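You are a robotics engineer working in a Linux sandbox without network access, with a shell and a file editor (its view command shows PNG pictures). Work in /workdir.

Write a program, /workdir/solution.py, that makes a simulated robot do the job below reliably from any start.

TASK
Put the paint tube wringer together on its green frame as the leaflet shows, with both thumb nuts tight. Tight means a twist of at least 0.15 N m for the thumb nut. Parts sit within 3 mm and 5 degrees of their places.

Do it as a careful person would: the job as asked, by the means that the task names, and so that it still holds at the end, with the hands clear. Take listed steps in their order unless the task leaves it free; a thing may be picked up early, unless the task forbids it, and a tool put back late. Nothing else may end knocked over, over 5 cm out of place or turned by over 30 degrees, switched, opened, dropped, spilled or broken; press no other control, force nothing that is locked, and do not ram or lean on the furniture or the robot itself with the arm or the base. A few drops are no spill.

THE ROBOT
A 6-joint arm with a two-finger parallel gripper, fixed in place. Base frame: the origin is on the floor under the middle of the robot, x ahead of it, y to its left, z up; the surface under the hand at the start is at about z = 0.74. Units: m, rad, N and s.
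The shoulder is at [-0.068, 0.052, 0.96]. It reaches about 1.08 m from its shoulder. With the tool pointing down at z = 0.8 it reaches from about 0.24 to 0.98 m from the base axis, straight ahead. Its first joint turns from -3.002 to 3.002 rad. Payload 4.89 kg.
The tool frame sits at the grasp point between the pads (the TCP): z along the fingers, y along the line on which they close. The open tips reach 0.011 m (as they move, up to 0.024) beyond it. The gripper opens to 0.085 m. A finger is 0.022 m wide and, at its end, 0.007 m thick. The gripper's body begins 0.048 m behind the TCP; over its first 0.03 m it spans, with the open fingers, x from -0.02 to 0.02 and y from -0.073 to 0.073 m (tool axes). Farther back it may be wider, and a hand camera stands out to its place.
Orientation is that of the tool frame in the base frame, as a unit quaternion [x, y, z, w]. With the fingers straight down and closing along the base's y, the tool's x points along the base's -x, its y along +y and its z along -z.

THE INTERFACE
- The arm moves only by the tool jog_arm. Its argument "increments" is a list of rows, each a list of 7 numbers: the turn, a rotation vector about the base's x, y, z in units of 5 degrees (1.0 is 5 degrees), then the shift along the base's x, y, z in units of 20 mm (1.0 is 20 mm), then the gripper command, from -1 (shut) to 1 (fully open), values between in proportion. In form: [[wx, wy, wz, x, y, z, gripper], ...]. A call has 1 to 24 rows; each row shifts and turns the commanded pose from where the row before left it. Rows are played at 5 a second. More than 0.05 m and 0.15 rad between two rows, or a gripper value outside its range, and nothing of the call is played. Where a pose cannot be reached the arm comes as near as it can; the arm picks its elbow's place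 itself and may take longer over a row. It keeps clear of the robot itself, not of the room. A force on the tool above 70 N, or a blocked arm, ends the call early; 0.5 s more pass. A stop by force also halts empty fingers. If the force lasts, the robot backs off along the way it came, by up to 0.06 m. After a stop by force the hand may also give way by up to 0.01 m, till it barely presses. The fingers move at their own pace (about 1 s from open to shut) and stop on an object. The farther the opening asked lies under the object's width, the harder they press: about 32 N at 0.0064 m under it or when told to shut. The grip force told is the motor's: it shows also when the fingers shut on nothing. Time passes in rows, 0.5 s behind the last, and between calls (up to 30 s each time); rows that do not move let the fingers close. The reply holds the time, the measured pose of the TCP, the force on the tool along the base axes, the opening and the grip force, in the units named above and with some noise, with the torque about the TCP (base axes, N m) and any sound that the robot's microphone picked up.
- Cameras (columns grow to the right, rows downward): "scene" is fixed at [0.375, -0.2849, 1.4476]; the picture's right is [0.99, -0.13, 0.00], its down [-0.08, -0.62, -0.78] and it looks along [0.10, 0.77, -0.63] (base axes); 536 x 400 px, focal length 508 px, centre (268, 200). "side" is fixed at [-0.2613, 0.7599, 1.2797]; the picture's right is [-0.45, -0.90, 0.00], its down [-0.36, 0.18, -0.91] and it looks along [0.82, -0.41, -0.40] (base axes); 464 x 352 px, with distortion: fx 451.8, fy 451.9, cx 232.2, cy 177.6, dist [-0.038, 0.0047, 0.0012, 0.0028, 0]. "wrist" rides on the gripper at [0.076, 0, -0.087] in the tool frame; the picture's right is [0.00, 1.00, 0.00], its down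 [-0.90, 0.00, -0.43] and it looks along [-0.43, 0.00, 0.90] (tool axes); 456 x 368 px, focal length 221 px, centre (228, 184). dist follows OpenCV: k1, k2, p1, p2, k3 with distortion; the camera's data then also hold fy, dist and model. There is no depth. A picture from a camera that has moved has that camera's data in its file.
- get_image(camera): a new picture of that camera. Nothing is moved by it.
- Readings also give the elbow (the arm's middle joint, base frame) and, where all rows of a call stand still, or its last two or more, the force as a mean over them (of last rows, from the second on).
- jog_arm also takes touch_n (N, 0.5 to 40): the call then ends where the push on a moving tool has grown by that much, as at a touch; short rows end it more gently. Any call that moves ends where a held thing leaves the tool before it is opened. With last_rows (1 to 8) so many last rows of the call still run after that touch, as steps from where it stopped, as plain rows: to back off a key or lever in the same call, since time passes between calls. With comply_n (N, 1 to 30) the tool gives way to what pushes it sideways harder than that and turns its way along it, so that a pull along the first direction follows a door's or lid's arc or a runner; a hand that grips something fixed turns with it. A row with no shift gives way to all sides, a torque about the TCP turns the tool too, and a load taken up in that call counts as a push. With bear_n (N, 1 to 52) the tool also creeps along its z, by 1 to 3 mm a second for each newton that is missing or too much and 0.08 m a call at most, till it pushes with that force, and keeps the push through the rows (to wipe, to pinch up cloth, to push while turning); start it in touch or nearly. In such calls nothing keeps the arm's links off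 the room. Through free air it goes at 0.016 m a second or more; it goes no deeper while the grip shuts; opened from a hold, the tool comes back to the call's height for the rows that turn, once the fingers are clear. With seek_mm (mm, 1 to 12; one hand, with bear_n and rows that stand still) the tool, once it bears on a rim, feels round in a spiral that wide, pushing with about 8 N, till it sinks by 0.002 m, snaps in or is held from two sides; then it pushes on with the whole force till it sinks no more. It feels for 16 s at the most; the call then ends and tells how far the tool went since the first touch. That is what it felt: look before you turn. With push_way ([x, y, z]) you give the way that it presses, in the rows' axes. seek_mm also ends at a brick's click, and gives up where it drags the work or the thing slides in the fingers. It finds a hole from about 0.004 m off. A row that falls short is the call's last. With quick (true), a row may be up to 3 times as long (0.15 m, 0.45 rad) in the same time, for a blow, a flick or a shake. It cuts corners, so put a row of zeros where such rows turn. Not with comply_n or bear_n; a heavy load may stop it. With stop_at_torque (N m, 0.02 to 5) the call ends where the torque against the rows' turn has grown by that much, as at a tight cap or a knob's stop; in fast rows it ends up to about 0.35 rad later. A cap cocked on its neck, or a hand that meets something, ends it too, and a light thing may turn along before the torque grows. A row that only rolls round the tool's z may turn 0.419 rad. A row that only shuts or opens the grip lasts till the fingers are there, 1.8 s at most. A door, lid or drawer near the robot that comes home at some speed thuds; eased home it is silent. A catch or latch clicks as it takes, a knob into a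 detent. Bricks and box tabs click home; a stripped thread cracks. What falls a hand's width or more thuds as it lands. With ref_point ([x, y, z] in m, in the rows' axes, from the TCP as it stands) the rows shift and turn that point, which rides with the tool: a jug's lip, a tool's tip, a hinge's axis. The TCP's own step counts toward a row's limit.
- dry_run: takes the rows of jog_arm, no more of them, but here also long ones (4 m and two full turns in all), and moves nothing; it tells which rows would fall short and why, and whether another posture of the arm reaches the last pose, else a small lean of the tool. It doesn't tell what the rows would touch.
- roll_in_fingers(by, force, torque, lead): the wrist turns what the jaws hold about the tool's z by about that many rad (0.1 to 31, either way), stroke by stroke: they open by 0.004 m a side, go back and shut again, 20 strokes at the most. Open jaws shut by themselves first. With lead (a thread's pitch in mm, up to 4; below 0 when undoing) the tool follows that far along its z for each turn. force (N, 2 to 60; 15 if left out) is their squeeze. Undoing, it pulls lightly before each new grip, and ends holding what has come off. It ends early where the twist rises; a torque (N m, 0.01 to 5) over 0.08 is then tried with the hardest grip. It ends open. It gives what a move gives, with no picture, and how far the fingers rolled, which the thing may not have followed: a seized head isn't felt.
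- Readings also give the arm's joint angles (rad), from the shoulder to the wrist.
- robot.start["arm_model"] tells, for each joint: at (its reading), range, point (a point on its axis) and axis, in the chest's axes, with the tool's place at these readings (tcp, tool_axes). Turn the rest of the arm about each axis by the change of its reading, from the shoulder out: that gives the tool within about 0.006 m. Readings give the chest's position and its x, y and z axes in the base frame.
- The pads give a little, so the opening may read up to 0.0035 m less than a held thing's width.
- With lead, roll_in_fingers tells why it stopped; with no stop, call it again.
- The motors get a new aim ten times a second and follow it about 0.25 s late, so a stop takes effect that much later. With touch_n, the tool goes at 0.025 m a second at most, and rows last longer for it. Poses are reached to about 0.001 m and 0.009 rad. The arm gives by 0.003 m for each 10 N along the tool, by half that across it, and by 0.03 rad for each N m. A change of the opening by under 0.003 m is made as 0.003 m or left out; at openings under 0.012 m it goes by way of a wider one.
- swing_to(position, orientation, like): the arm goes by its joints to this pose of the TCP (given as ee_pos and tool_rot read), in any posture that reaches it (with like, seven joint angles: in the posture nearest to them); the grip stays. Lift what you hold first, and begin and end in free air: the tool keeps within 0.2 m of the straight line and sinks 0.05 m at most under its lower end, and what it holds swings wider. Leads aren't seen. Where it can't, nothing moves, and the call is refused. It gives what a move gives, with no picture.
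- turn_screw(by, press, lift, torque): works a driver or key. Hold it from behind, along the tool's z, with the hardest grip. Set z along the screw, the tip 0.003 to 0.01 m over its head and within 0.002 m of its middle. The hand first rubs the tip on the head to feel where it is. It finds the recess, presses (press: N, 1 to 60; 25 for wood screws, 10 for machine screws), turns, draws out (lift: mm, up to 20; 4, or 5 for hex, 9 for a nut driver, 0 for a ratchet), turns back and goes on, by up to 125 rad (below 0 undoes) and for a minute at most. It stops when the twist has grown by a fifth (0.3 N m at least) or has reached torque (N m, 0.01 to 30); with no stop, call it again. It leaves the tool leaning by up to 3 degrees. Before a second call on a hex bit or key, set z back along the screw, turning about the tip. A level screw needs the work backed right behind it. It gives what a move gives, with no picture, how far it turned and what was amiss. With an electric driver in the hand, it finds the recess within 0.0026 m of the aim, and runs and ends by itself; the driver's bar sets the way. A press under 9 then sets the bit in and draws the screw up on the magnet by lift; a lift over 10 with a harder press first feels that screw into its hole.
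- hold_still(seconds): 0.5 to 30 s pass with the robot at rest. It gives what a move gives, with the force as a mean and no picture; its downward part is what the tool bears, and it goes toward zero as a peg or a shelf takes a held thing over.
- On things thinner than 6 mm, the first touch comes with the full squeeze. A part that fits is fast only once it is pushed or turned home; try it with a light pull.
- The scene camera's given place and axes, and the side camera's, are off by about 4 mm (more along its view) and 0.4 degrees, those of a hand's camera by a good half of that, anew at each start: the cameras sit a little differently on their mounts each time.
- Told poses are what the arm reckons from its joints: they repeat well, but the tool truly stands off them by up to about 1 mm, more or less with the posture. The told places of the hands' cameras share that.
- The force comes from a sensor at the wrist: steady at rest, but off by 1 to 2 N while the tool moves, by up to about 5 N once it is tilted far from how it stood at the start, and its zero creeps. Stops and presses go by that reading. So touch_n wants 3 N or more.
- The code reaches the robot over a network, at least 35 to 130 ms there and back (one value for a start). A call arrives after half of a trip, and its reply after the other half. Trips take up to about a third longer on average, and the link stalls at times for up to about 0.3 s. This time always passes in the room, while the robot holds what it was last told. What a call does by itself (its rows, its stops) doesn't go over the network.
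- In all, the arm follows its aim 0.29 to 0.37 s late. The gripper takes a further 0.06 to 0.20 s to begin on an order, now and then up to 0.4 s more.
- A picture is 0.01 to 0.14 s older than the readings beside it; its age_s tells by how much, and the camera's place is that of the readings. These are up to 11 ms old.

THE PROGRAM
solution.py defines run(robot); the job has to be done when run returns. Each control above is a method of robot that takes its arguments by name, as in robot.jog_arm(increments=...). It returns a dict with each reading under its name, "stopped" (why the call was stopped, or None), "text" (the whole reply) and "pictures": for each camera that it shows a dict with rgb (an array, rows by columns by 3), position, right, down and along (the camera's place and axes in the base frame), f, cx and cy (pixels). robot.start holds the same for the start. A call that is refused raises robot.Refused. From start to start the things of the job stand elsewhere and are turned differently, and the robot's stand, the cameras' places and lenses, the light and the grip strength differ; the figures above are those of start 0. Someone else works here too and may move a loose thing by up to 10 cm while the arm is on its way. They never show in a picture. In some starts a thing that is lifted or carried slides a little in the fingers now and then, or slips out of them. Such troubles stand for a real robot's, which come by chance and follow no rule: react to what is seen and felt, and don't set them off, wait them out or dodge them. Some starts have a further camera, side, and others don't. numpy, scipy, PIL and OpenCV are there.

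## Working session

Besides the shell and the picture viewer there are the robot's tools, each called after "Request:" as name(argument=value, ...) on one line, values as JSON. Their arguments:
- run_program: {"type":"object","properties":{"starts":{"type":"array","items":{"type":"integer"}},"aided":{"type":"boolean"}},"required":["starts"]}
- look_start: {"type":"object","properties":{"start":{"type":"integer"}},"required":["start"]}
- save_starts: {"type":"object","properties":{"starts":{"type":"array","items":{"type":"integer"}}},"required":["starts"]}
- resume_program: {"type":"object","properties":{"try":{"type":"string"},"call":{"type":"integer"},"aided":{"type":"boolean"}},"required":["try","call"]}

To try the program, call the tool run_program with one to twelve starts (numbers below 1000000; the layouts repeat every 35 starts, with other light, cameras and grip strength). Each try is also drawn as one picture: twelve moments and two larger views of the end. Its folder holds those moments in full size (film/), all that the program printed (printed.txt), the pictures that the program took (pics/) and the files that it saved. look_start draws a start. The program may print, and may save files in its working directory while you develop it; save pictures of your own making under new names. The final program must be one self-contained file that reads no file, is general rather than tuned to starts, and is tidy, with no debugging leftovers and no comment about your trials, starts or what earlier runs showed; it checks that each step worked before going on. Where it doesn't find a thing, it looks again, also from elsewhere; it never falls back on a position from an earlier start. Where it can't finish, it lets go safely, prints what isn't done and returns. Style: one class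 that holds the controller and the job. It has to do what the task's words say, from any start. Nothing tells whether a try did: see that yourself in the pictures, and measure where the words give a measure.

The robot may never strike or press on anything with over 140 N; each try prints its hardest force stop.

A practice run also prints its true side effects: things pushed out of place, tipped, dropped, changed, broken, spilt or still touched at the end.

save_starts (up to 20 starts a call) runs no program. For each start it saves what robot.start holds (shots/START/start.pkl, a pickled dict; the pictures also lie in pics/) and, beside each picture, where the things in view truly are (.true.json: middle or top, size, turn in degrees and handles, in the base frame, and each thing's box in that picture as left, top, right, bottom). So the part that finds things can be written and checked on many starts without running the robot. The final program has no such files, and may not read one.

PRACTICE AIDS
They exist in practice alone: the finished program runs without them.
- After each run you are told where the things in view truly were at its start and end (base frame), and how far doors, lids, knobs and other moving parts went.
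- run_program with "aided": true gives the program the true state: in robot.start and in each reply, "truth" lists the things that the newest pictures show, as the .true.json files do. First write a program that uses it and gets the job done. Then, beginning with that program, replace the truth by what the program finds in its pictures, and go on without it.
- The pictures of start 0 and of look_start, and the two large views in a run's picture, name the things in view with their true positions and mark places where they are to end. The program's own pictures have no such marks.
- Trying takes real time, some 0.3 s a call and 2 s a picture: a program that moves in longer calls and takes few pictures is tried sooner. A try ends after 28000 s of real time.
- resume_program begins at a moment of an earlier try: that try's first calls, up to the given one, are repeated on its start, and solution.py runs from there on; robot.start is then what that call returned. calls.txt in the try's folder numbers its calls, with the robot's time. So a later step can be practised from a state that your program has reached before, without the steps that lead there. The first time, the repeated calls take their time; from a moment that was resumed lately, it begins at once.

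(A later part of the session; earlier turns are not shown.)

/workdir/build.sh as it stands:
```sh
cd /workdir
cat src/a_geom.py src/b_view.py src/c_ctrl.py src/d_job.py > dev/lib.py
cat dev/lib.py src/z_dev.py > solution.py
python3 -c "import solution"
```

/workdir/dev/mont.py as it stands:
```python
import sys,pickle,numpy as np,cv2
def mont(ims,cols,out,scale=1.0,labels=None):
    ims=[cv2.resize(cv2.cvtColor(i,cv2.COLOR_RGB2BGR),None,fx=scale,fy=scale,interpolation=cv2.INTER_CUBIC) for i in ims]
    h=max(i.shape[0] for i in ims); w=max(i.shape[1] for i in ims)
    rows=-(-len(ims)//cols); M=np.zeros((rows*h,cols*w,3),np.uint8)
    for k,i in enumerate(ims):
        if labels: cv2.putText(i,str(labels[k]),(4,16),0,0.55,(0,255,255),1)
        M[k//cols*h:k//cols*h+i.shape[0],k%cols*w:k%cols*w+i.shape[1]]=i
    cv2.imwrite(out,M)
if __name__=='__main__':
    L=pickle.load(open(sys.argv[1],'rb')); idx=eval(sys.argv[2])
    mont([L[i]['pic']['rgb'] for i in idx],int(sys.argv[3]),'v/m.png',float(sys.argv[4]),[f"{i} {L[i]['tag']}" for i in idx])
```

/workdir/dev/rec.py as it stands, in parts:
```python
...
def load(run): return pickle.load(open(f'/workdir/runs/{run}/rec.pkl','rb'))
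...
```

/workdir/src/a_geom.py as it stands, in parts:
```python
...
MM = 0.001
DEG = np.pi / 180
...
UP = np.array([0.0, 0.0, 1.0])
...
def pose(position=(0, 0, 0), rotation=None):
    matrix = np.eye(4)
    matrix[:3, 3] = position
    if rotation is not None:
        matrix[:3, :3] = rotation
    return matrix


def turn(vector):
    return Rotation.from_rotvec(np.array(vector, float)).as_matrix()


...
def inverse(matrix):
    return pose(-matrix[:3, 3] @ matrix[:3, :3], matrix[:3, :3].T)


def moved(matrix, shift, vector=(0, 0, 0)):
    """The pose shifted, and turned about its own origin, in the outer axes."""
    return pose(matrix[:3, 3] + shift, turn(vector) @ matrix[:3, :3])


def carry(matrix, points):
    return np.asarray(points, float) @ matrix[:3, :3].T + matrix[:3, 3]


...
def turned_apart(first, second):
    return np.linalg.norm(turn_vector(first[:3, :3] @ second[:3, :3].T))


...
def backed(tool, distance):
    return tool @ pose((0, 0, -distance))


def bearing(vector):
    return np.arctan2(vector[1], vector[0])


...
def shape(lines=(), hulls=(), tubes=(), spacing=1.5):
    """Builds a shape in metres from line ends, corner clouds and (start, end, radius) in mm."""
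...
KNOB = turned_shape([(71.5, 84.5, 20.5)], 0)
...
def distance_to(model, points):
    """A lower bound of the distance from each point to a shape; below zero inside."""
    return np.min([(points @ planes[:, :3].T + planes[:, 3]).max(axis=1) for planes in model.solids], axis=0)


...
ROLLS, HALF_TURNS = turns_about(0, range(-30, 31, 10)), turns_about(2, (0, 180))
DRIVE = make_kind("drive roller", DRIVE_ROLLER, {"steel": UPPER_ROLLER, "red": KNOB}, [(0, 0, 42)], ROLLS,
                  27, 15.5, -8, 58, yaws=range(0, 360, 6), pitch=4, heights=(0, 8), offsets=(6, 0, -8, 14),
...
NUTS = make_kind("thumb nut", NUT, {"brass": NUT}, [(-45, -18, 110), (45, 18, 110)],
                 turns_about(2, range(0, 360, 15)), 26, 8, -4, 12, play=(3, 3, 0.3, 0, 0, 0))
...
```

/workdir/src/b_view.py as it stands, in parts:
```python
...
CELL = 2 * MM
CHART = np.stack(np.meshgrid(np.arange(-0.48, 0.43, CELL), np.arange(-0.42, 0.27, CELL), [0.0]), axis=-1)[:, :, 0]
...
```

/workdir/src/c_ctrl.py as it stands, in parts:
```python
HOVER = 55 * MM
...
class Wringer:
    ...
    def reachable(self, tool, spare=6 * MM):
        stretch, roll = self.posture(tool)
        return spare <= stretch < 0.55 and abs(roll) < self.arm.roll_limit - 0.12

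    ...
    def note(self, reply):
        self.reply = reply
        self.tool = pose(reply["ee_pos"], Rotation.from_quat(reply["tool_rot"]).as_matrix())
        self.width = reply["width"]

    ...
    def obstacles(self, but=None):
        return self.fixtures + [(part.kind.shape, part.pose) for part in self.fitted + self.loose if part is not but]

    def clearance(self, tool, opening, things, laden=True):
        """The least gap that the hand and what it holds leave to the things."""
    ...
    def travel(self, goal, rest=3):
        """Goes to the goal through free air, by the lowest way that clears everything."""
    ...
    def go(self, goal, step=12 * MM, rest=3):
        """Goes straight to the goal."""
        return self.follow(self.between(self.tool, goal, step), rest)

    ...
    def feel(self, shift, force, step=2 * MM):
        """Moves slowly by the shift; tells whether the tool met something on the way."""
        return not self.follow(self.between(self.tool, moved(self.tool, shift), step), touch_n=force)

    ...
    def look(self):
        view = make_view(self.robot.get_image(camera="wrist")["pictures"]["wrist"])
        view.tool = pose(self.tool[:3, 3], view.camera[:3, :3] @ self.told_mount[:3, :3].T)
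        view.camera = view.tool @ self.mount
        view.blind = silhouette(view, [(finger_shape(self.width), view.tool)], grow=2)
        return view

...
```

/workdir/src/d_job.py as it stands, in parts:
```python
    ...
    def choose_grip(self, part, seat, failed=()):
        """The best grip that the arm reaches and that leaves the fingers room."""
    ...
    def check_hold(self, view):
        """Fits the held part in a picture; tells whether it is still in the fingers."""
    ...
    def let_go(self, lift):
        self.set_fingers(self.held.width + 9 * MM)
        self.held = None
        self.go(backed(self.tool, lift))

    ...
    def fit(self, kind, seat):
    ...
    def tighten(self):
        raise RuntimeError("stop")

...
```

```bash
cd /workdir && cat src/d_job.py; cat src/z_dev.py
```

```text
    # The loose parts

    def screens(self, but=None):
        """The things that may hide a loose part but never lie under one."""
        return [thing for thing in self.obstacles(but)
                if all(thing[0] is not low for low in (PLATE, ROLLER_REST, BENCH_END))]

    def missing(self, kind):
        return len(kind.seats) - sum(part.kind is kind for part in self.fitted + self.loose)

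    def survey(self, views=()):
        """Looks over the whole work area and finds what lies there."""
        views = list(views)
        for x, y in ((0.25, 0.08), (0.25, -0.15), (0, -0.15), (-0.25, -0.15), (-0.25, 0.08), (0, 0.1)):
            views.append(self.look_at(carry(self.frame, (x, y, 0)), 0.3, bearing(self.frame[:, 1]), 15, lowest=0.15))
        views = [view for view in views if view]
        self.loose = []
        self.find_fixtures(views)
        self.find_parts(views)
        self.bare = chart(views, self.frame, "table", 0.0)
        for part in self.loose:
            print("found", part.kind.name, np.round(carry(inverse(self.frame), part.pose[:3, 3]) / MM), round(part.score, 2))

    def find_fixtures(self, views):
        self.fixtures = [(FRAME, self.frame), (BENCH_END, self.frame)]
        for model, coats, height, yaws in ((LEAFLET, {"paper": LEAFLET_FOOT}, 0.0, range(-30, 31, 2)),
                                           (ROLLER_REST, {"wood": ROLLER_REST}, 0.008, range(-90, 90, 4))):
            for peak in chart_peaks(views, self.frame, coats, height, yaws, self.screens()):
                self.fixtures.append((model, moved(peak, -UP * height)))

    def find_parts(self, views):
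        """Finds the parts that aren't fitted yet; the likeliest finds come first and rule out others."""
        for kinds in ((DRIVE,), (UPPER,), (BRIDGE,), (SPACERS, BLOCKS, NUTS)):
            finds = []
            for kind in filter(self.missing, kinds):
                small = kind.shape.radius < 0.03
                yaws = kind.yaws if small else (-6, -3, 0, 3, 6)
                for peak in chart_peaks(views, self.frame, kind.coats, kind.rest, kind.yaws[::4] if small else kind.yaws,
                                        self.screens(), count=7 if small else 3):
                    guess = peak @ pose(rotation=turn([0, -kind.pitch * DEG, 0]))
                    finds.append(fit_part(views, kind, guess, yaws, self.obstacles(), self.screens()))
            self.finds += finds
            for find in sorted(finds, key=lambda find: -find.score):
                if (find.score > 0.2 and self.missing(find.kind)
                        and all(apart(find.pose, part.pose) > 0.014 for part in self.loose)):
                    self.loose.append(find)

    # Picking up

    def grips(self, part):
        """The ways to take a part from above: cost, tool pose, width and whether it suits the seat."""
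        kind = part.kind
        for same, yaw, lean, offset in product(kind.alike, range(0, 360, 90), range(-25, 26, 5), kind.offsets):
            placing = part.pose @ same
            proper = yaw % 180 == kind.grip_turn
            if not proper and not kind.grip_turn:
                continue
            width = kind.width if proper else 24 * MM
            axes = placing[:3, :3] @ hand_axes(yaw * DEG, lean * DEG)
            tool = backed(pose(carry(placing, (offset * MM, 0, kind.tips)), axes), tip_reach(width))
            lack = self.table + 1.5 * MM - carry(tool, tip_corners(width + 12 * MM))[:, 2].min()
            if lack < 5 * MM and tilt(tool) < 32 * DEG:
                direct = proper and lean == 0
                cost = tilt(tool) / DEG + 0.3 * abs(offset - kind.offsets[0]) + (0 if direct else 60)
                yield cost, backed(tool, max(0.0, lack)), width, direct

    def choose_grip(self, part, seat, failed=()):
        """The best grip that the arm reaches and that leaves the fingers room."""
        things, best = self.obstacles(but=part), None
        options = [(cost + 4 * abs(self.posture(tool)[1]) + 3 * turned_apart(tool, self.tool)
                    + 25 * sum(apart(tool, old) < 5 * MM and turned_apart(tool, old) < 8 * DEG for old in failed), tool, *rest)
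                   for cost, tool, *rest in self.grips(part)
                   if self.reachable(tool) and self.reachable(backed(tool, HOVER), 2 * MM)]
        for cost, tool, width, direct in sorted(options, key=lambda option: option[0]):
            if best and cost >= best.cost:
                break
            if direct and self.seating(part.kind, inverse(tool) @ part.pose, seat) is None:
                cost, direct = cost + 60, False
            for slack in (16 * MM, 8 * MM):
                gap = min(self.clearance(backed(tool, back), width + slack, things) for back in (0, 0.02, HOVER))
                total = cost + 5 * (slack < 10 * MM) + 1.5 * max(0.0, 8 - gap / MM) ** 2 + 100 * (gap < 0)
                if not best or total < best.cost:
                    best = SimpleNamespace(cost=total, tool=tool, width=width, opening=width + slack, direct=direct, gap=gap)
        return best

    def seating(self, kind, grip, seat):
        """The best tool pose that puts a part, held at grip, on its seat; None if there is none."""
        things = self.fixtures + [(part.kind.shape, part.pose) for part in self.fitted]
        tools = [self.frame @ seat @ same @ inverse(grip) for same in kind.alike]
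        for tool in sorted(tools, key=lambda tool: tilt(tool) / DEG + 2 * abs(self.posture(tool)[1])):
            if (self.reachable(moved(tool, UP * (kind.entry + 5 * MM)), 2 * MM)
                    and self.clearance(tool, kind.width + 7 * MM, things, laden=False) > -1.5 * MM):
                return tool
        return None

    def sight(self, part):
        """Fits a loose part anew in a close picture; tells whether it is still there."""
        kind = part.kind
        yaws = kind.yaws if kind.shape.radius < 0.03 else range(-12, 13, 4)
        found = fit_part([self.look()], kind, part.pose, yaws, self.obstacles(but=part), self.screens(but=part), reach=25)
        print("sight", kind.name, round(found.score, 2), np.round((found.pose - part.pose)[:3, 3] / MM, 1))
        if found.score > 0.2:
            part.pose = found.pose
        return found.score > 0.2

    def pick(self, part, seat):
        """Takes a part off the table; gives the grip, or None if the part isn't in the hand."""
        failed = []
        for _ in range(5):
            grip = self.choose_grip(part, seat, failed)
            if grip is None:
                return None
            print("grip", part.kind.name, round(grip.cost), "tilt", round(tilt(grip.tool) / DEG), "direct", grip.direct, "gap", round(grip.gap / MM, 1))
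            self.opening = grip.opening
            self.travel(backed(grip.tool, HOVER))
            if not self.sight(part):
                return None
            planned, grip = grip, self.choose_grip(part, seat, failed)
            if grip is None or apart(grip.tool, planned.tool) > 8 * MM or turned_apart(grip.tool, planned.tool) > 15 * DEG:
                continue
            self.opening = grip.opening
            self.go(backed(grip.tool, 35 * MM), rest=2)
            self.feel((grip.tool - self.tool)[:3, 3], 5, step=4 * MM)
            short = (grip.tool - self.tool)[:3, 3] @ grip.tool[:3, 2]
            print("down", np.round((grip.tool - self.tool)[:3, 3] / MM, 1), self.reply["wrist_force"])
            if short < 2.5 * MM:
                self.set_fingers(0.0)
                print("closed", self.width, self.reply["grip_force"], self.reply["wrist_force"])
                if -4.5 * MM < self.width - grip.width < 2 * MM:
                    self.loose = [other for other in self.loose if other is not part]
                    self.held = SimpleNamespace(kind=part.kind, pose=inverse(self.tool) @ part.pose, width=self.width)
                    self.held.pose[1, 3] = 0
                    self.go(backed(self.tool, HOVER))
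                    return grip if self.check_hold(self.look()) else None
                self.set_fingers(grip.opening)
            self.go(backed(grip.tool, HOVER))
            failed.append(grip.tool)
        return None

    def check_hold(self, view):
        """Fits the held part in a picture; tells whether it is still in the fingers."""
        held = self.held
        if self.width < held.width - 6 * MM:
            print("lost", self.width)
            self.held = None
            return False
        large = held.kind.shape.radius > 0.03
        fit = refine([view], held.kind.shape, view.tool @ held.pose, (2, 0.5, 0.3 if large else 0.05, 0, 0.5 * large, 0.5),
                     view.tool[:3, :3], reaches=(4, 3, 2, 1.5, 1.2))
        new = inverse(view.tool) @ fit.pose
        print("hold", round(fit.share, 2), np.round(new[:3, 3] / MM, 1), np.round((new - held.pose)[:3, 3] / MM, 1),
              np.round(turn_vector(new[:3, :3] @ held.pose[:3, :3].T) / DEG, 1), self.width)
        if fit.share > 0.25:
            held.pose = new
        return True

    def let_go(self, lift):
        self.set_fingers(self.held.width + 9 * MM)
        self.held = None
        self.go(backed(self.tool, lift))

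    def set_down(self):
        """Lays the held part on a bare place where the hand can take it straight from above."""
        kind = self.held.kind
        room = kind.shape.radius + 0.03
        bare = cv2.blur(self.bare, (int(2 * room / CELL),) * 2)
        spots = carry(self.frame, CHART[::8, ::8][bare[::8, ::8] > 0.8] + UP * kind.rest)
        spots = spots[np.hypot(*(spots - self.arm.shoulder)[:, :2].T) < 0.86]
        for model, placing in self.obstacles():
            spots = spots[distance_to(model, carry(inverse(placing), spots)) > room]
        now = self.tool @ self.held.pose
        axes = turn(UP * bearing(now[:, 0])) @ turn([0, -kind.pitch * DEG, 0])
        spot = spots[np.linalg.norm(spots - now[:3, 3], axis=1).argmin()]
        tool = pose(spot, axes) @ inverse(self.held.pose)
        self.travel(moved(tool, UP * HOVER))
        if self.check_hold(self.look()):
            self.go(moved(tool, UP * 12 * MM), rest=0)
            self.feel(-UP * 17 * MM, 4)
            self.loose.append(SimpleNamespace(kind=kind, pose=pose(spot, axes), score=1.0))
            self.let_go(HOVER)

    # Fitting

    def line_up(self, seat, nudge):
        """Holds the part just over its seat, judged in pictures of both; gives the tool's seat pose."""
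        kind = self.held.kind
        for _ in range(3):
            view = self.look()
            if not self.check_hold(view):
                return None
            others = [(kind.shape, view.tool @ self.held.pose)] + [(part.kind.shape, part.pose) for part in self.fitted]
            fit = refine([view], FRAME, self.frame, (1, 1, 0.5, 0, 0, 0.5), others=others, reaches=(2.5, 2, 1.5, 1.2))
            tools = [fit.pose @ seat @ same @ inverse(self.held.pose) for same in kind.alike]
            tool = min(tools, key=lambda tool: turned_apart(tool, self.tool)) @ pose(nudge)
            goal = moved(tool, UP * (kind.entry + 4 * MM))
            off = np.linalg.norm((goal - self.tool)[:2, 3]) + 0.03 * turned_apart(goal, self.tool)
            print("line up: frame", round(fit.share, 2), np.round((inverse(self.frame) @ fit.pose)[:3, 3] / MM, 2),
                  round((bearing(fit.pose[:, 0]) - bearing(self.frame[:, 0])) / DEG, 2), "off", np.round((goal - self.tool)[:3, 3] / MM, 1))
            near = apart(goal, self.tool) < 3 * MM
            self.settle(goal)
            if near and off < 1.5 * MM:
                break
        return tool

    def press(self, tool):
        """Feels down towards the tool's seat pose till it goes no deeper; gives how far it falls short."""
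        for _ in range(4):
            before = self.tool[2, 3]
            touched = self.feel(UP * (tool[2, 3] - 3 * MM - before), 8)
            print("  press", touched, round((self.tool[2, 3] - tool[2, 3]) / MM, 1), self.reply["stopped"])
            if not touched or self.tool[2, 3] - tool[2, 3] < 1.5 * MM or before - self.tool[2, 3] < 0.7 * MM:
                break
        return self.tool[2, 3] - tool[2, 3]

    def insert(self, seat):
        """Lowers the held part on to its seat; tells whether it got there."""
        kind = self.held.kind
        tool = self.seating(kind, self.held.pose, seat)
        if tool is None:
            return False
        depth = -(kind.shape.points[:, 2].min())
        above = self.pulled_in(moved(tool, UP * (0.128 + depth - seat[2, 3])))
        self.travel(above)
        for nudge in NUDGES:
            tool = self.line_up(seat, np.array([*nudge, 0]) * MM)
            if tool is None:
                return False
            short = self.press(tool)
            print("insert", kind.name, nudge, "short", round(short / MM, 1), np.round((tool - self.tool)[:2, 3] / MM, 1), self.reply["wrist_force"], self.reply["wrist_torque"])
            if short < (kind.entry + 2 * MM if kind is NUTS else 2 * MM):
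                return True
            self.go(moved(tool, UP * (kind.entry + 4 * MM)))
        self.go(above)
        return False

    def fit(self, kind, seat):
        for _ in range(8):
            parts = [part for part in self.loose if part.kind is kind]
            if not parts:
                self.survey()
                continue
            part = min(parts, key=lambda part: apart(part.pose, self.frame @ seat))
            grip = self.pick(part, seat)
            if grip is None:
                self.survey()
            elif grip.direct and self.insert(seat):
                if kind is NUTS:
                    self.tighten()
                self.let_go(kind.entry + 0.03)
                self.fitted.append(SimpleNamespace(kind=kind, pose=self.frame @ seat))
                self.look()
                return
            elif self.held:
                self.set_down()
            else:
                self.survey()
        raise RuntimeError(f"the {kind.name} isn't fitted")

    def tighten(self):
        raise RuntimeError("stop")

    def assemble(self):
        self.finds = []
        self.find_frame()
        self.survey(self.calibrate())
        for kind in LEAFLET_ORDER:
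            for seat in kind.seats:
                self.fit(kind, seat)


def run(robot):
    job = Wringer(robot)
    robot.extra["job"] = job
    try:
        job.assemble()
    except RuntimeError as trouble:
        print("Not done:", trouble)


_run = run


def run(robot):
    import builtins, pickle, time, traceback

    class Recorder:
        def __init__(self):
            self.start, self.Refused, self.log, self.extra = robot.start, robot.Refused, [], {}

        def __getattr__(self, name):
            def call(**kw):
                reply = getattr(robot, name)(**kw)
                self.log.append((name, kw, reply))
                return reply
            return call
    rec = Recorder()
    np.set_printoptions(suppress=True, linewidth=200)
    out = open('notes.txt', 'w')
    def quiet(*a, **k):
        builtins.print('[%d]' % len(rec.log), *a, file=out, flush=True)
    globals()['print'] = quiet
    try:
        _run(rec)
    except Exception:
        quiet(traceback.format_exc())
        raise
    finally:
        quiet('cpu', round(time.process_time()))
        j = rec.extra.pop('job'); rec.extra.update(frame=j.frame, mount=j.mount, told=j.told_mount)
        pickle.dump(dict(start=robot.start, log=rec.log, extra=rec.extra), open('rec.pkl', 'wb'))
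```

```bash
cd /workdir && ls runs | tail -20; ls runs/011* | head; cat runs/011*/notes.txt | tail -70; cat dev/rec.py; ls dev
```

```text
008_start5
008_start6
008_start7
008_start9
009_start16
009_start18
009_start20
009_start21
009_start23
009_start24
009_start26
009_start28
009_start30
009_start31
009_start32
009_start33
010_start0
011_start0
012_start0
013_start0
calls.txt
film
film.png
notes.txt
pics
printed.txt
rec.pkl
solution.py
[491] closed 0.0187 31.6 [1.0, -0.3, 0.9]
[493] hold 0.69 [-0.4 -0.3 24. ] [ 0.5 -0.3  0. ] [ 0.  -0.  -0.2] 0.0187
[495] hold 0.69 [-0.5 -0.3 24. ] [-0. -0.  0.] [ 0.   0.  -0.1] 0.0187
[499] grip pressure block 60 tilt 0 direct True gap 1.7
[501] sight pressure block 0.83 [-0.7  0.4  0. ]
[503] down [0.  0.3 0.2] [0.6, 0.4, 1.0]
[504] closed 0.0187 31.9 [0.7, 0.0, 1.0]
[506] hold 0.54 [-0.3  0.1 23.7] [-0.1  0.1  0. ] [ 0. -0.  0.] 0.0187
[508] hold 0.62 [-0.2  0.  23.7] [ 0.1 -0.1  0. ] [0. 0. 0.] 0.0187
[512] grip pressure block 65 tilt 5 direct False gap 7.8
[514] sight pressure block 0.75 [0.5 0.1 0. ]
[516] down [0.  0.8 0.2] [0.7, 0.4, -0.1]
[517] closed 0.0187 31.6 [0.9, 0.7, -0.1]
[519] hold 0.67 [-0.1 -0.2 23.7] [ 0.1 -0.2  0. ] [ 0. -0. -0.] 0.0187
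[521] hold 0.66 [-0.1 -0.3 23.7] [-0.  -0.1  0. ] [-0.  -0.  -0.1] 0.0187
[525] grip pressure block 66 tilt 5 direct False gap 7.6
[527] sight pressure block 0.71 [-0.1  0.3  0. ]
[529] down [-0.1  0.5 -0.6] [0.5, -0.2, 0.7]
[530] closed 0.0187 31.9 [0.4, 0.0, 1.0]
[532] hold 0.69 [-1.4 -0.1 24.5] [-1.1 -0.1  0. ] [ 0.  0. -0.] 0.0187
[534] hold 0.74 [-1.4 -0.1 24.5] [ 0.1 -0.   0. ] [ 0.  0. -0.] 0.0187
[534] line up: frame 0.77 [ 0.17  0.23 -0.12] -0.07 off [  0.4  -0.5 -31.6]
[541] settled [ 0.42  0.65 -0.41] 0.39
[542] hold 0.77 [-1.1  0.  24.5] [0.3 0.2 0. ] [-0.  -0.   0.1] 0.0187
[542] line up: frame 0.8 [0.33 0.13 0.01] -0.08 off [ 0.8  0.5 -0.3]
[549] settled [ 0.59  0.43 -0.28] 0.4
[550]   press False -0.5 None
[550] insert pressure block (0, 0) short -0.5 [0.2 0.4] [0.1, 0.7, 4.4] [-0.1, 0.07, 0.0]
[553] grip pressure block 1 tilt 0 direct True gap 30.0
[555] sight pressure block 0.69 [-0.  -0.1 -0. ]
[557] down [-0.5  0.2  0.6] [0.1, 0.5, 0.3]
[558] closed 0.0187 31.5 [0.4, 0.6, 0.6]
[560] hold 0.73 [-0.3 -0.2 23.4] [-0.3 -0.2  0. ] [ 0.  -0.  -0.1] 0.0187
[562] hold 0.57 [-0.2 -0.3 23.4] [ 0.  -0.1  0. ] [ 0.  -0.  -0.1] 0.0187
[562] line up: frame 0.76 [ 0.22 -0.16  0.3 ] 0.01 off [ -0.    0.2 -32.2]
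[563] settled [ 0.07  0.01 -0.36] 0.28
[564] hold 0.65 [-0.2 -0.3 23.4] [ 0. -0. -0.] [ 0.   0.  -0.1] 0.0187
[564] line up: frame 0.74 [-0.01  0.01  0.  ] 0.07 off [ 0.1  0.4 -0.7]
[567] settled [0.06 0.28 0.35] 0.3
[568]   press False -0.5 None
[568] insert pressure block (0, 0) short -0.5 [-0.4  0.1] [-0.6, -0.1, 4.2] [-0.03, 0.05, 0.01]
[571] grip bridge plate 0 tilt 0 direct True gap 30.0
[573] sight bridge plate 0.92 [0.1 0.1 0. ]
[575] down [-0.2  0.3 -0.7] [0.3, 0.3, 0.3]
[576] closed 0.0559 31.5 [0.3, 0.1, 0.5]
[578] hold 0.95 [ 0.4 -0.  16.7] [ 0.5 -0.  -0. ] [-0.  0. -0.] 0.0559
[580] hold 0.92 [ 0.4 -0.1 16.6] [-0.  -0.1 -0.1] [-0.   0.1 -0.1] 0.0559
[580] line up: frame 0.82 [-0.43  0.06 -0.08] 0.07 off [ -0.2   0.8 -10.2]
[587] settled [ 0.39 -0.55 -0.12] 0.42
[588] hold 0.89 [ 0.4 -0.1 16.6] [ 0. -0. -0.] [-0.  0. -0.] 0.0559
[588] line up: frame 0.82 [-0.27 -0.19  0.05] 0.22 off [ 0.3 -0.8 -0. ]
[594] settled [-0.26  0.16 -0.74] 0.21
[595]   press True 0.3 stopped in row 15: the force on the tool changed by as much as was asked; the commanded pose now lies on the row's line, as far along as the tool got
[595] insert bridge plate (0, 0) short 0.3 [-0.4 -0.2] [0.2, -0.2, 0.3] [-0.02, 0.01, -0.01]
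[598] grip thumb nut 5 tilt 0 direct True gap 7.4
[600] sight thumb nut 0.79 [ 0.2 -0.1  0. ]
[602] down [-0.   0.  -0.1] [-0.2, -0.2, 0.6]
[603] closed 0.026 31.6 [0.1, 0.0, 0.7]
[605] hold 0.65 [ 0.9 -0.1 20.2] [ 0.9 -0.1  0. ] [-0.  0.  0.] 0.026
[607] hold 0.71 [ 0.9 -0.1 20.2] [ 0. -0.  0.] [-0.  0.  0.] 0.026
[607] line up: frame 0.83 [0.11 0.37 0.17] 0.14 off [-0.3 -0.  -9.5]
[608] settled [-0.02 -0.14 -0.09] 0.33
[609] hold 0.63 [ 0.8 -0.1 20.2] [-0.  0.  0.] [-0.  0.  0.] 0.026
[609] line up: frame 0.8 [-0.07  0.16  0.28] 0.09 off [-0.3 -0.2  0. ]
[612] settled [-0.17 -0.06 -0.28] 0.09
[613]   press True 6.6 stopped in row 7: the force on the tool changed by as much as was asked; the commanded pose now lies on the row's line, as far along as the tool got
[614]   press True 6.6 stopped in row 4: the force on the tool changed by as much as was asked; the commanded pose now lies on the row's line, as far along as the tool got
[614] insert thumb nut (0, 0) short 6.6 [0.8 0.4] [0.3, 0.0, 0.4] [-0.13, 0.05, 0.01]
[614] Not done: stop
[614] cpu 42
import pickle,glob,sys,numpy as np
sys.path.insert(0,'/workdir/dev'); sys.path.insert(0,'/workdir')
from mont import mont
np.set_printoptions(suppress=True,precision=2,linewidth=200)
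def load(run): return pickle.load(open(f'/workdir/runs/{run}/rec.pkl','rb'))
def pics(rec): return [(i+1,r['pictures']['wrist']) for i,(n,k,r) in enumerate(rec['log']) if n=='get_image' and 'wrist' in r['pictures']]
if __name__=='__main__':
    P=pics(load(sys.argv[1])); sel=eval(sys.argv[2]) if len(sys.argv)>2 else None
    if sel: P=[p for p in P if p[0] in sel]
    crop=eval(sys.argv[5]) if len(sys.argv)>5 else (0,0,456,368)
    mont([p['rgb'][crop[1]:crop[3],crop[0]:crop[2]].copy() for _,p in P],int(sys.argv[3]) if len(sys.argv)>3 else 4,'/workdir/v/m.png',float(sys.argv[4]) if len(sys.argv)>4 else 0.8,[i for i,_ in P])
base.py
cm.py
col.pkl
col.py
data.py
det.py
det2.py
det3.py
fit0.pkl
fit1.pkl
fit2.py
fitdims.py
frames.pkl
inhand.py
layout.py
lib.py
mont.py
near.py
near2.py
o0.txt
o1.txt
reach.py
rec.py
sheet.py
tri.py
truth.py
vis.py
```

View /workdir/start0/pics/000_scene.png

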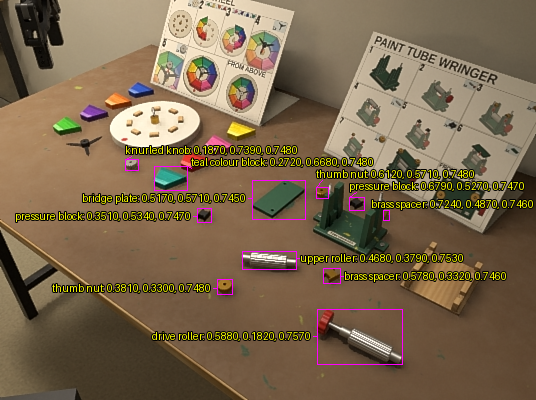

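```bash
cd /workdir && for r in 012 013; do echo == $r; cat runs/${r}_start0/printed.txt | cut -c1-900 | head -40; tail -5 runs/${r}_start0/calls.txt | cut -c1-200; done; tail -40 runs/013_start0/solution.py; wc -l runs/011_start0/calls.txt; tail -3 runs/011_start0/calls.txt | cut -c1-200
```

```text
== 012
61 133.8 s jog_arm
62 133.9 s get_image
63 135.8 s jog_arm
64 138.1 s jog_arm
65 138.2 s get_image
== 013
619 1150.0 s get_image
620 1216.8 s roll_in_fingers
621 1216.9 s get_image
622 1251.5 s roll_in_fingers
623 1251.6 s get_image
import numpy as np, pickle
def run(robot):
    X=np.array([.7071,-.7071,0]); Y=np.array([.7071,.7071,0]); Z=np.array([0,0,1.]); O=np.array([.6433,.4456,.74]); R=np.array([X,Y,Z])
    out=open('notes.txt','w'); pics=[]
    def show(r):
        print(np.round(R@(r['ee_pos']-O)*1000,1),np.round(R@r['wrist_force'],1),np.round(R@r['wrist_torque'],2),r['width'],r['joint angles'][-1],r['stopped'],file=out)
        print('   ',[l for l in r['text'].split('\n') if l.split(':')[0] not in ('ee_pos','tool_rot','wrist_force','wrist_torque','width','grip_force','joint angles','elbow','chest position','chest axes')],[k for k in r if k not in robot.start],file=out)
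    def pic():
        r=robot.get_image(camera='wrist'); pics.append(r['pictures']['wrist']['rgb'])
        for t in r['truth']:
            if t['name']=='thumb nut' and t['centre'][2]>0.8: print('  truth',np.round(R@(t['centre']-O)*1000,1),t['yaw'],t['tilt'],file=out)
    pic()
    for by in (6.28,12.56,31,31):
        show(robot.roll_in_fingers(by=by,lead=1.0,torque=0.25)); pic()
    pickle.dump(pics,open('pics.pkl','wb'))
614 runs/011_start0/calls.txt
612 1063.8 s jog_arm
613 1065.9 s jog_arm
614 1067.2 s jog_arm
```

```bash
cd /workdir && head -120 runs/011_start0/notes.txt | cut -c1-200
```

```text
[3] frame match 0.79 0.74
[15] label [0.   0.94]
[15] frame [643.3 445.6 740. ] -44.91 share 0.78 mount [ 78.46   0.59 -88.48] [-0.18  0.06 -0.06]
[27] found drive roller [ 164. -223.   15.] 0.5
[27] found upper roller [ -77. -171.   14.] 0.55
[27] found bridge plate [-178.   -1.    5.] 0.83
[27] found pressure block [-33.  83.   7.] 0.72
[27] found pressure block [-270. -144.    7.] 0.72
[27] found brass spacer [28. 86.  6.] 0.71
[27] found thumb nut [-112.   67.    8.] 0.7
[27] found brass spacer [  34. -126.    6.] 0.66
[27] found thumb nut [-104. -268.    8.] 0.65
[27] grip drive roller 11 tilt 4 direct True gap 30.0
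[29] sight drive roller 0.58 [-0.3  0.3  0.1]
[31] down [-0.8 -0.2  0.8] [0.3, -0.1, 0.3]
[32] closed 0.0264 31.9 [0.0, -0.4, 0.0]
[34] hold 0.45 [-4.8 -0.1 15.3] [ 0.7 -0.1 -0.1] [0.  0.5 0. ] 0.0264
[37] hold 0.54 [-4.8 -0.2 15.2] [-0.1 -0.  -0.1] [0.  0.2 0.1] 0.0264
[37] line up: frame 0.9 [-0.34 -0.09 -0.04] 0.04 off [ -0.7   0.2 -43.3]
[40] settled [-0.1   0.28 -0.37] 0.25
[41] hold 0.51 [-4.9 -0.1 15.2] [-0.1  0.  -0.1] [-0.   0.2 -0.1] 0.0264
[41] line up: frame 0.77 [-0.08 -0.16 -0.12] 0.08 off [ 0.1 -0.  -0.5]
[42] settled [ 0.03 -0.03 -0.02] 0.25
[44]   press True 4.8 stopped in row 8: the force on the tool changed by as much as was asked; the commanded pose now lies on the row's line, as far along as the tool got
[45]   press True 4.8 stopped in row 4: the force on the tool changed by as much as was asked; the commanded pose now lies on the row's line, as far along as the tool got
[45] insert drive roller (0, 0) short 4.8 [-0.2 -0.2] [1.0, 0.4, 0.6] [0.02, 0.15, -0.01]
[47] hold 0.4 [-4.7 -0.2 15.2] [ 0.2 -0.   0.1] [ 0.  -0.2  0.4] 0.0264
[47] line up: frame 0.77 [ 0.08 -0.01 -0.23] 0.09 off [ 0.2 -0.1  0.3]
[48] settled [ 0.2  -0.2  -0.05] 0.38
[50]   press True 5.1 stopped in row 8: the force on the tool changed by as much as was asked; the commanded pose now lies on the row's line, as far along as the tool got
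[51]   press True 5.1 stopped in row 5: the force on the tool changed by as much as was asked; the commanded pose now lies on the row's line, as far along as the tool got
[51] insert drive roller (0, 0) short 5.1 [-0.3 -0.1] [0.2, 0.4, 0.8] [0.03, 0.05, -0.05]
[53] hold 0.4 [-4.2 -0.3 15.2] [ 0.5 -0.1  0. ] [-0.   0.1  0.2] 0.0264
[53] line up: frame 0.81 [ 0.14 -0.11 -0.12] 0.1 off [ 0.5 -0.5  0.5]
[60] settled [-0.28  0.63 -0.45] 0.5
[62]   press True 3.6 stopped in row 9: the force on the tool changed by as much as was asked; the commanded pose now lies on the row's line, as far along as the tool got
[63]   press True 2.8 stopped in row 4: the force on the tool changed by as much as was asked; the commanded pose now lies on the row's line, as far along as the tool got
[64]   press True 2.2 stopped in row 3: the force on the tool changed by as much as was asked; the commanded pose now lies on the row's line, as far along as the tool got
[64] insert drive roller (0.9, 0) short 2.2 [-0.8  0.3] [0.3, -0.1, 0.0] [-0.03, 0.02, -0.01]
[66] hold 0.44 [-4.1 -0.4 15.2] [ 0.1 -0.2 -0. ] [-0.  -0.   0.1] 0.0264
[66] line up: frame 0.81 [-0.14 -0.18 -0.08] 0.11 off [-0.6  1.2 -0.3]
[73] settled [ 0.08 -0.49 -0.08] 0.34
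[74] hold 0.47 [-4.1 -0.5 15.2] [ 0.  -0.1 -0. ] [-0.   0.1  0.2] 0.0264
[74] line up: frame 0.85 [ 0.11 -0.24 -0.14] 0.07 off [ 0.1 -0.8 -0.2]
[75] settled [-0.15  0.03  0.44] 0.3
[77]   press True 4.5 stopped in row 8: the force on the tool changed by as much as was asked; the commanded pose now lies on the row's line, as far along as the tool got
[78]   press True 4.4 stopped in row 4: the force on the tool changed by as much as was asked; the commanded pose now lies on the row's line, as far along as the tool got
[78] insert drive roller (-0.9, 0) short 4.4 [-0.8  0.4] [0.5, 0.5, 0.7] [-0.01, 0.01, -0.01]
[80] hold 0.46 [-3.7 -0.5 15.2] [ 0.4  0.  -0. ] [-0.   0.2  0. ] 0.0264
[80] line up: frame 0.81 [ 0.07 -0.16 -0.15] 0.07 off [ 0.7 -1.3 -0.1]
[85] settled [-0.21  0.02  0.4 ] 0.16
[86] hold 0.44 [-3.7 -0.5 15.2] [-0. -0.  0.] [-0.  0. -0.] 0.0264
[86] line up: frame 0.8 [-0.04 -0.33 -0.08] 0.11 off [-0.4 -0.   0.5]
[93] settled [-0.5   0.47 -0.02] 0.14
[95]   press True 4.5 stopped in row 9: the force on the tool changed by as much as was asked; the commanded pose now lies on the row's line, as far along as the tool got
[96]   press True 4.5 stopped in row 4: the force on the tool changed by as much as was asked; the commanded pose now lies on the row's line, as far along as the tool got
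[96] insert drive roller (0, 0.9) short 4.5 [-1.5 -0.3] [1.6, 3.7, 0.8] [-0.01, 0.0, -0.25]
[98] hold 0.43 [-3.7 -0.6 15.2] [ 0.1 -0.1  0. ] [0. 0. 0.] 0.0264
[98] line up: frame 0.79 [ 0.24 -0.11 -0.31] 0.09 off [2.7 2.2 0.4]
[105] settled [ 0.21  0.28 -0.24] 0.23
[106] hold 0.44 [-3.6 -0.5 15.2] [ 0.   0.1 -0. ] [-0.   0.1 -0. ] 0.0264
[106] line up: frame 0.82 [ 0.15 -0.13 -0.14] 0.14 off [ 0.2  0.4 -0.1]
[113] settled [ 0.27  0.59 -0.61] 0.23
[115]   press True 4.6 stopped in row 7: the force on the tool changed by as much as was asked; the commanded pose now lies on the row's line, as far along as the tool got
[116]   press True 4.6 stopped in row 4: the force on the tool changed by as much as was asked; the commanded pose now lies on the row's line, as far along as the tool got
[116] insert drive roller (0, -0.9) short 4.6 [-0.1  0.7] [0.1, 0.3, 0.8] [0.0, 0.03, -0.26]
[118] hold 0.45 [-3.7 -0.5 15.2] [-0.   0.1 -0. ] [-0.   0.1 -0. ] 0.0264
[118] line up: frame 0.84 [ 0.1  -0.23 -0.1 ] 0.06 off [ 1.1 -2.1 -0.5]
[121] settled [ 0.29 -0.14  0.66] 0.22
[122] hold 0.48 [-3.7 -0.5 15.2] [-0. -0.  0.] [ 0.  -0.1  0. ] 0.0264
[122] line up: frame 0.77 [ 0.18 -0.08 -0.18] 0.09 off [ 0.5 -0.1  0.6]
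[123] settled [-0.33 -0.1  -0.51] 0.15
[125]   press True 3.6 stopped in row 9: the force on the tool changed by as much as was asked; the commanded pose now lies on the row's line, as far along as the tool got
[126]   press True 3.1 stopped in row 4: the force on the tool changed by as much as was asked; the commanded pose now lies on the row's line, as far along as the tool got
[126] insert drive roller (1.8, 0) short 3.1 [-0.2 -0. ] [0.2, 0.1, -1.1] [-0.02, 0.06, -0.01]
[128] hold 0.45 [-3.8 -0.6 15.1] [-0.1 -0.1 -0. ] [-0.   0.1  0.1] 0.0264
[128] line up: frame 0.8 [ 0.21 -0.01 -0.21] 0.07 off [-2.5  2.6 -0.2]
[129] settled [0.27 0.05 0.12] 0.24
[130] hold 0.45 [-4.1 -0.7 15.2] [-0.2 -0.1  0. ] [ 0.   0.1 -0. ] 0.0264
[130] line up: frame 0.77 [ 0.17  0.05 -0.26] 0.06 off [ 0.4 -0.1  0.1]
[135] settled [ 0.34  0.08 -0.13] 0.33
[137]   press True 5.3 stopped in row 8: the force on the tool changed by as much as was asked; the commanded pose now lies on the row's line, as far along as the tool got
[138]   press True 4.3 stopped in row 5: the force on the tool changed by as much as was asked; the commanded pose now lies on the row's line, as far along as the tool got
[139]   press True 4.3 stopped in row 4: the force on the tool changed by as much as was asked; the commanded pose now lies on the row's line, as far along as the tool got
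[139] insert drive roller (-1.8, 0) short 4.3 [-1.4  0.9] [4.3, -0.6, 0.9] [0.05, 0.04, -0.07]
[143] hold 0.39 [-3.6 -0.6 15.1] [ 0.4  0.1 -0. ] [-0.   0.1  0.1] 0.0264
[147] grip drive roller 13 tilt 4 direct True gap 30.0
[149] sight drive roller 0.53 [-1.3  1.4  0.1]
[151] down [ 0.3  1.  -0. ] [0.4, 0.2, 0.4]
[152] closed 0.0264 31.3 [0.2, -0.2, 0.4]
[154] hold 0.65 [-6.3 -0.1 15.3] [ 0.2 -0.1 -0.1] [-0.   0.1 -0.2] 0.0264
[156] hold 0.6 [-6.3 -0.1 15.3] [ 0.   0.  -0.1] [ 0.   0.2 -0.1] 0.0264
[156] line up: frame 0.85 [ 0.1  -0.15  0.01] -0.01 off [ -0.5   0.5 -45.1]
[157] settled [-0.05  0.26 -0.23] 0.52
[158] hold 0.62 [-6.3 -0.1 15.2] [-0.   0.  -0.1] [ 0.   0.2 -0. ] 0.0264
[158] line up: frame 0.88 [ 0.14 -0.27 -0.08] 0.09 off [-0.   0.1 -0.4]
[159] settled [-0.02  0.19 -0.03] 0.35
[161]   press True 5.6 stopped in row 8: the force on the tool changed by as much as was asked; the commanded pose now lies on the row's line, as far along as the tool got
[162]   press True 5.5 stopped in row 4: the force on the tool changed by as much as was asked; the commanded pose now lies on the row's line, as far along as the tool got
[162] insert drive roller (0, 0) short 5.5 [-0.1 -0.2] [1.1, 0.0, 0.6] [0.04, 0.11, 0.0]
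[164] hold 0.35 [-6.4 -0.3 15.2] [-0.1 -0.2  0. ] [ 0.  -0.2  0.4] 0.0264
[164] line up: frame 0.81 [ 0.19 -0.17 -0.11] 0.07 off [ 0.4 -0.5  0.5]
[170] settled [0.32 0.08 0.09] 0.29
[172]   press True 5.6 stopped in row 8: the force on the tool changed by as much as was asked; the commanded pose now lies on the row's line, as far along as the tool got
[173]   press True 5.6 stopped in row 4: the force on the tool changed by as much as was asked; the commanded pose now lies on the row's line, as far along as the tool got
[173] insert drive roller (0, 0) short 5.6 [-0.3 -0.3] [0.7, -0.2, 0.5] [0.05, 0.07, 0.0]
[175] hold 0.37 [-6.1 -0.4 15.3] [ 0.4 -0.2  0.1] [ 0.  -0.2  0.2] 0.0264
[175] line up: frame 0.81 [-0.05  0.06 -0.14] 0.14 off [1.5 0.8 0.4]
[176] settled [-0.33  0.05 -0.33] 0.22
[177] hold 0.45 [-5.4 -0.5 15.3] [ 0.7 -0.   0. ] [ 0.  -0.   0.1] 0.0264
[177] line up: frame 0.86 [ 0.39  0.07 -0.11] 0.12 off [-0.5  0.2 -0.3]
[181] settled [-0.33  0.1   0.22] 0.18
[183]   press True 5.3 stopped in row 8: the force on the tool changed by as much as was asked; the commanded pose now lies on the row's line, as far along as the tool got
[184]   press True 5.3 stopped in row 4: the force on the tool changed by as much as was asked; the commanded pose now lies on the row's line, as far along as the tool got
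[184] insert drive roller (0.9, 0) short 5.3 [-0.2 -0.3] [0.5, 0.2, 0.7] [0.08, 0.12, -0.2]
[186] hold 0.46 [-5.1 -0.5 15.3] [ 0.3 -0.   0. ] [ 0.  -0.2  0.2] 0.0264
[186] line up: frame 0.81 [-0.03 -0.08 -0.12] 0.12 off [-1.9  1.4  0.7]
[187] settled [-0.08  0.08 -0.35] 0.16
[188] hold 0.46 [-5.  -0.6 15.4] [ 0.1 -0.1  0. ] [ 0.  -0.   0.1] 0.0264
[188] line up: frame 0.82 [ 0.03 -0.05 -0.1 ] 0.07 off [-0.1  0.1 -0.3]
```

```bash
cd /workdir && cat runs/013_start0/notes.txt | cut -c1-420; cat dev/truth.py dev/data.py dev/inhand.py; python3 - <<'E'
import pickle
r=pickle.load(open('runs/011_start0/rec.pkl','rb'))
n,k,rep=r['log'][30]
print(n,rep.keys()); print(rep['text']); print(rep['truth'][:2])
E
```

```text
  truth [-45.  -17.6 117. ] 123.0 0
[-45.  -18.  136.8] [0.5 0.6 0.3] [-0.08  0.08 -0.02] 0.0389 0.002 None
    ['time_s: 1096.8', 'mean force: [0.7, 0.22, 0.3]', 'fingers rolled: 6.283', 'strokes: 4'] ['mean force', 'fingers rolled', 'strokes']
  truth [-45.  -17.6 116. ] 123.0 0
[-45.3 -18.5 134.4] [-0.1  0.2  0.2] [-0.01  0.01  0.  ] 0.0389 -0.002 None
    ['time_s: 1150.0', 'mean force: [0.17, 0.2, 0.4]', 'fingers rolled: 12.566', 'strokes: 6'] ['mean force', 'fingers rolled', 'strokes']
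  truth [-45.  -17.6 114. ] 124.0 0
[-45.1 -18.4 131.4] [0.4 0.6 0.5] [-0.08  0.07 -0.01] 0.0391 2.621 None
    ['time_s: 1216.8', 'mean force: [0.56, 0.1, 0.34]', 'fingers rolled: 18.326', 'strokes: 7'] ['mean force', 'fingers rolled', 'strokes']
  truth [-45.  -17.6 111. ] 164.0 0
[-45.1 -17.7 131.9] [ 0.4 -0.1  0.3] [-0.    0.04  0.  ] 0.0384 -0.244 the twist at the wrist rose to the torque asked for
    ['time_s: 1251.5', 'mean force: [0.34, 0.02, 0.31]', 'fingers rolled: 3.159', 'strokes: 4', 'stopped: the twist at the wrist rose to the torque asked for'] ['mean force', 'fingers rolled', 'strokes']
  truth [-45.  -17.6 111. ] 92.0 0
import json,glob
def truth(s):
    out={}
    for f in glob.glob(f'shots/{s}/pics/*.true.json'):
        for t in json.load(open(f))['things']:
            out[(t['name'],tuple(t['centre']))]=t
    return list(out.values())
if __name__=='__main__':
    names=set()
    for s in range(35):
        T=truth(s)
        names|={t['name'] for t in T}
        print(s,len([t for t in T if 'colour' not in t['name'] and 'knurled' not in t['name']]),[(t['name'][:7],t['centre'][2],t['tilt']) for t in T if ('roller' in t['name']) or t['tilt']!=0], sorted({t['foot_top_z'][0] for t in T if 'nut' in t['name']}))
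    print(names)
import sys,glob,os; sys.path.insert(0,'/workdir/dev')
from rec import *
import lib
from lib import *
RUNS=sorted(os.path.basename(d) for p in ('007','008','009') for d in glob.glob(f'/workdir/runs/{p}_*'))
SH={'drive roller':DRIVE_ROLLER,'upper roller':UPPER_ROLLER,'brass spacer':SPACER,'pressure block':BLOCK,'bridge plate':PLATE,'thumb nut':NUT}
def true_pose(t):
    R=turn(UP*t['yaw']*DEG); c=np.array(t['centre'])
    if t['name']=='drive roller':
        R=R@turn([0,-t['tilt']*DEG,0]); c=c-R[:,0]*0.0175
    return pose(c,R)
def views(run):
    r=load(run); V=[]; T={}; last=r['start']
    for i,(n,k,rep) in enumerate(r['log']):
        if n!='get_image': last=rep; continue
        v=make_view(rep['pictures']['wrist'])
        v.tool=pose(last['ee_pos'],v.camera[:3,:3]@r['extra']['told'][:3,:3].T)
        v.camera=v.tool@r['extra']['mount']
        v.blind=silhouette(v,[(finger_shape(last['width']),v.tool)],grow=2); v.no=i+1; v.width=last['width']
        V.append(v)
        for t in rep.get('truth',[]): T[(t['name'],tuple(np.round(t['centre'],2)))]=t
    return r,V,list(T.values())
from data import *
run=sys.argv[1]; nos=eval(sys.argv[2])
r,V,T=views(run); out=[];lab=[]
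for v in V:
    if v.no not in nos: continue
    tr=[t for t in r['log'][v.no-1][2]['truth'] if t['name'] in SH]
    t=min(tr,key=lambda t:np.linalg.norm(t['centre']-v.tool[:3,3])); P=true_pose(t)
    print(v.no,t['name'],np.round((inverse(v.tool)@P)[:3,3]/MM,1),t['tilt'],round(tilt(v.tool)/DEG,1))
    z=3; im=np.uint8(v.image).copy()
    e=v.blind&~(cv2.erode(np.uint8(v.blind),np.ones((3,3)))>0); im[e]=(255,0,255)
    im=cv2.resize(im,None,fx=z,fy=z,interpolation=cv2.INTER_CUBIC)
    out.append(im[z*130:,z*138:z*318].copy()); lab.append(v.no)
mont(out,4,'../v/m.png',0.8,lab)
jog_arm dict_keys(['stopped', 'text', 'time_s', 'ee_pos', 'tool_rot', 'wrist_force', 'wrist_torque', 'width', 'grip_force', 'joint angles', 'elbow', "joints allow a turn about the tool's z of", 'chest position', 'chest axes', 'truth', 'pictures'])
time_s: 87.2
ee_pos: [0.5982, 0.1755, 0.7702]
tool_rot: [0.323, 0.946, 0.009, -0.032]
wrist_force: [0.3, -0.1, 0.3]
wrist_torque: [0.01, 0.04, 0.01]
width: 0.0432
grip_force: 0.1
joint angles: [0.058, 0.538, 0.0, 1.937, 2.423, 1.529, 0.716]
elbow: [0.2771, 0.0201, 1.3248]
joints allow a turn about the tool's z of: [2.269, -3.665]
chest position: [0.0, 0.0002, 0.96]
chest axes: [[1.0, 0.0, 0.0], [0.0, 1.0, 0.0], [0.0, 0.0, 1.0]]
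[{'name': 'drive roller', 'centre': [0.588, 0.182, 0.757], 'size': [0.136, 0.042, 0.042], 'yaw': 142.0, 'tilt': 10, 'foot_top_z': [0.728, 0.786]}, {'name': 'upper roller', 'centre': [0.468, 0.379, 0.753], 'size': [0.101, 0.027, 0.027], 'yaw': 164.0, 'tilt': 0, 'foot_top_z': [0.74, 0.767]}]
```

```bash
cd /workdir && python3 - <<'E'
import re
p='src/a_geom.py'; s=open(p).read()
s=s.replace('"red": KNOB}, [(0, 0, 42)]','"red": KNOB}, [(1, 0, 42)]')
open(p,'w').write(s)
p='src/d_job.py'; s=open(p).read()
s=s.replace('''tools = [fit.pose @ seat @ same @ inverse(self.held.pose) for same in kind.alike]
            tool = min(tools, key=lambda tool: turned_apart(tool, self.tool)) @ pose(nudge)''','''tools = [fit.pose @ pose(nudge) @ seat @ same @ inverse(self.held.pose) for same in kind.alike]
            tool = min(tools, key=lambda tool: turned_apart(tool, self.tool))''')
s=s.replace("if short < (kind.entry + 2 * MM if kind is NUTS else 2 * MM):","if short < (9 * MM if kind is NUTS else 2 * MM):")
s=s.replace('''    def tighten(self):
        raise RuntimeError("stop")
''','''    def tighten(self):
        top = self.tool[2, 3]
        for _ in range(5):
            self.note(self.robot.roll_in_fingers(by=31, lead=1.0, torque=0.25))
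            print("roll", self.reply["fingers rolled"], self.reply["strokes"], round((top - self.tool[2, 3]) / MM, 1), self.reply["stopped"])
            if self.reply["stopped"]:
                break
''')
old=s[s.index("    def set_down(self):"):s.index("    # Fitting")]
new='''    def parking(self, seat):
        """A bare place for the held part from where the hand can take it straight to its seat."""
        kind, now = self.held.kind, self.tool @ self.held.pose
        room = kind.shape.radius + 0.025
        bare = cv2.blur(self.bare, (int(2 * room / CELL),) * 2)
        spots = carry(self.frame, CHART[::10, ::10][bare[::10, ::10] > 0.8] + UP * kind.rest)
        spots = spots[np.hypot(*(spots - self.arm.shoulder)[:, :2].T) < 0.86]
        things = self.obstacles()
        gaps = np.min([distance_to(model, carry(inverse(placing), spots)) for model, placing in things], axis=0)
        costs = np.linalg.norm(spots - now[:3, 3], axis=1) + 5 * np.maximum(0.0, room + 0.03 - gaps)
        for spot, yaw in product(spots[np.argsort(costs)[:30]], (0, 45, -45, 90, -90)):
            placing = pose(spot, turn(UP * (bearing(now[:, 0]) + yaw * DEG)) @ turn([0, -kind.pitch * DEG, 0]))
            part, tool = SimpleNamespace(kind=kind, pose=placing), placing @ inverse(self.held.pose)
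            if self.reachable(tool) and self.clearance(tool, self.width + 9 * MM, things) > 12 * MM:
                grip = self.choose_grip(part, seat)
                if grip and grip.direct and grip.gap > 10 * MM:
                    return part
        raise RuntimeError(f"there is no room to lay the {kind.name} down")

    def set_down(self, seat):
        """Lays the held part on the table, to be taken anew."""
        part = self.parking(seat)
        tool = part.pose @ inverse(self.held.pose)
        self.travel(moved(tool, UP * HOVER))
        if self.check_hold(self.look()):
            self.go(moved(tool, UP * 12 * MM), rest=0)
            self.feel(-UP * 17 * MM, 4)
            self.loose.append(part)
            self.let_go(HOVER)

'''
s=s.replace(old,new).replace("self.set_down()","self.set_down(seat)")
s=s.replace("gap = min(self.clearance(backed(tool, back), width + slack, things) for","gap = min(self.clearance(backed(tool, back), width + slack, things, laden=False) for")
open(p,'w').write(s)
E
sh build.sh
```

```text
(no output)
```

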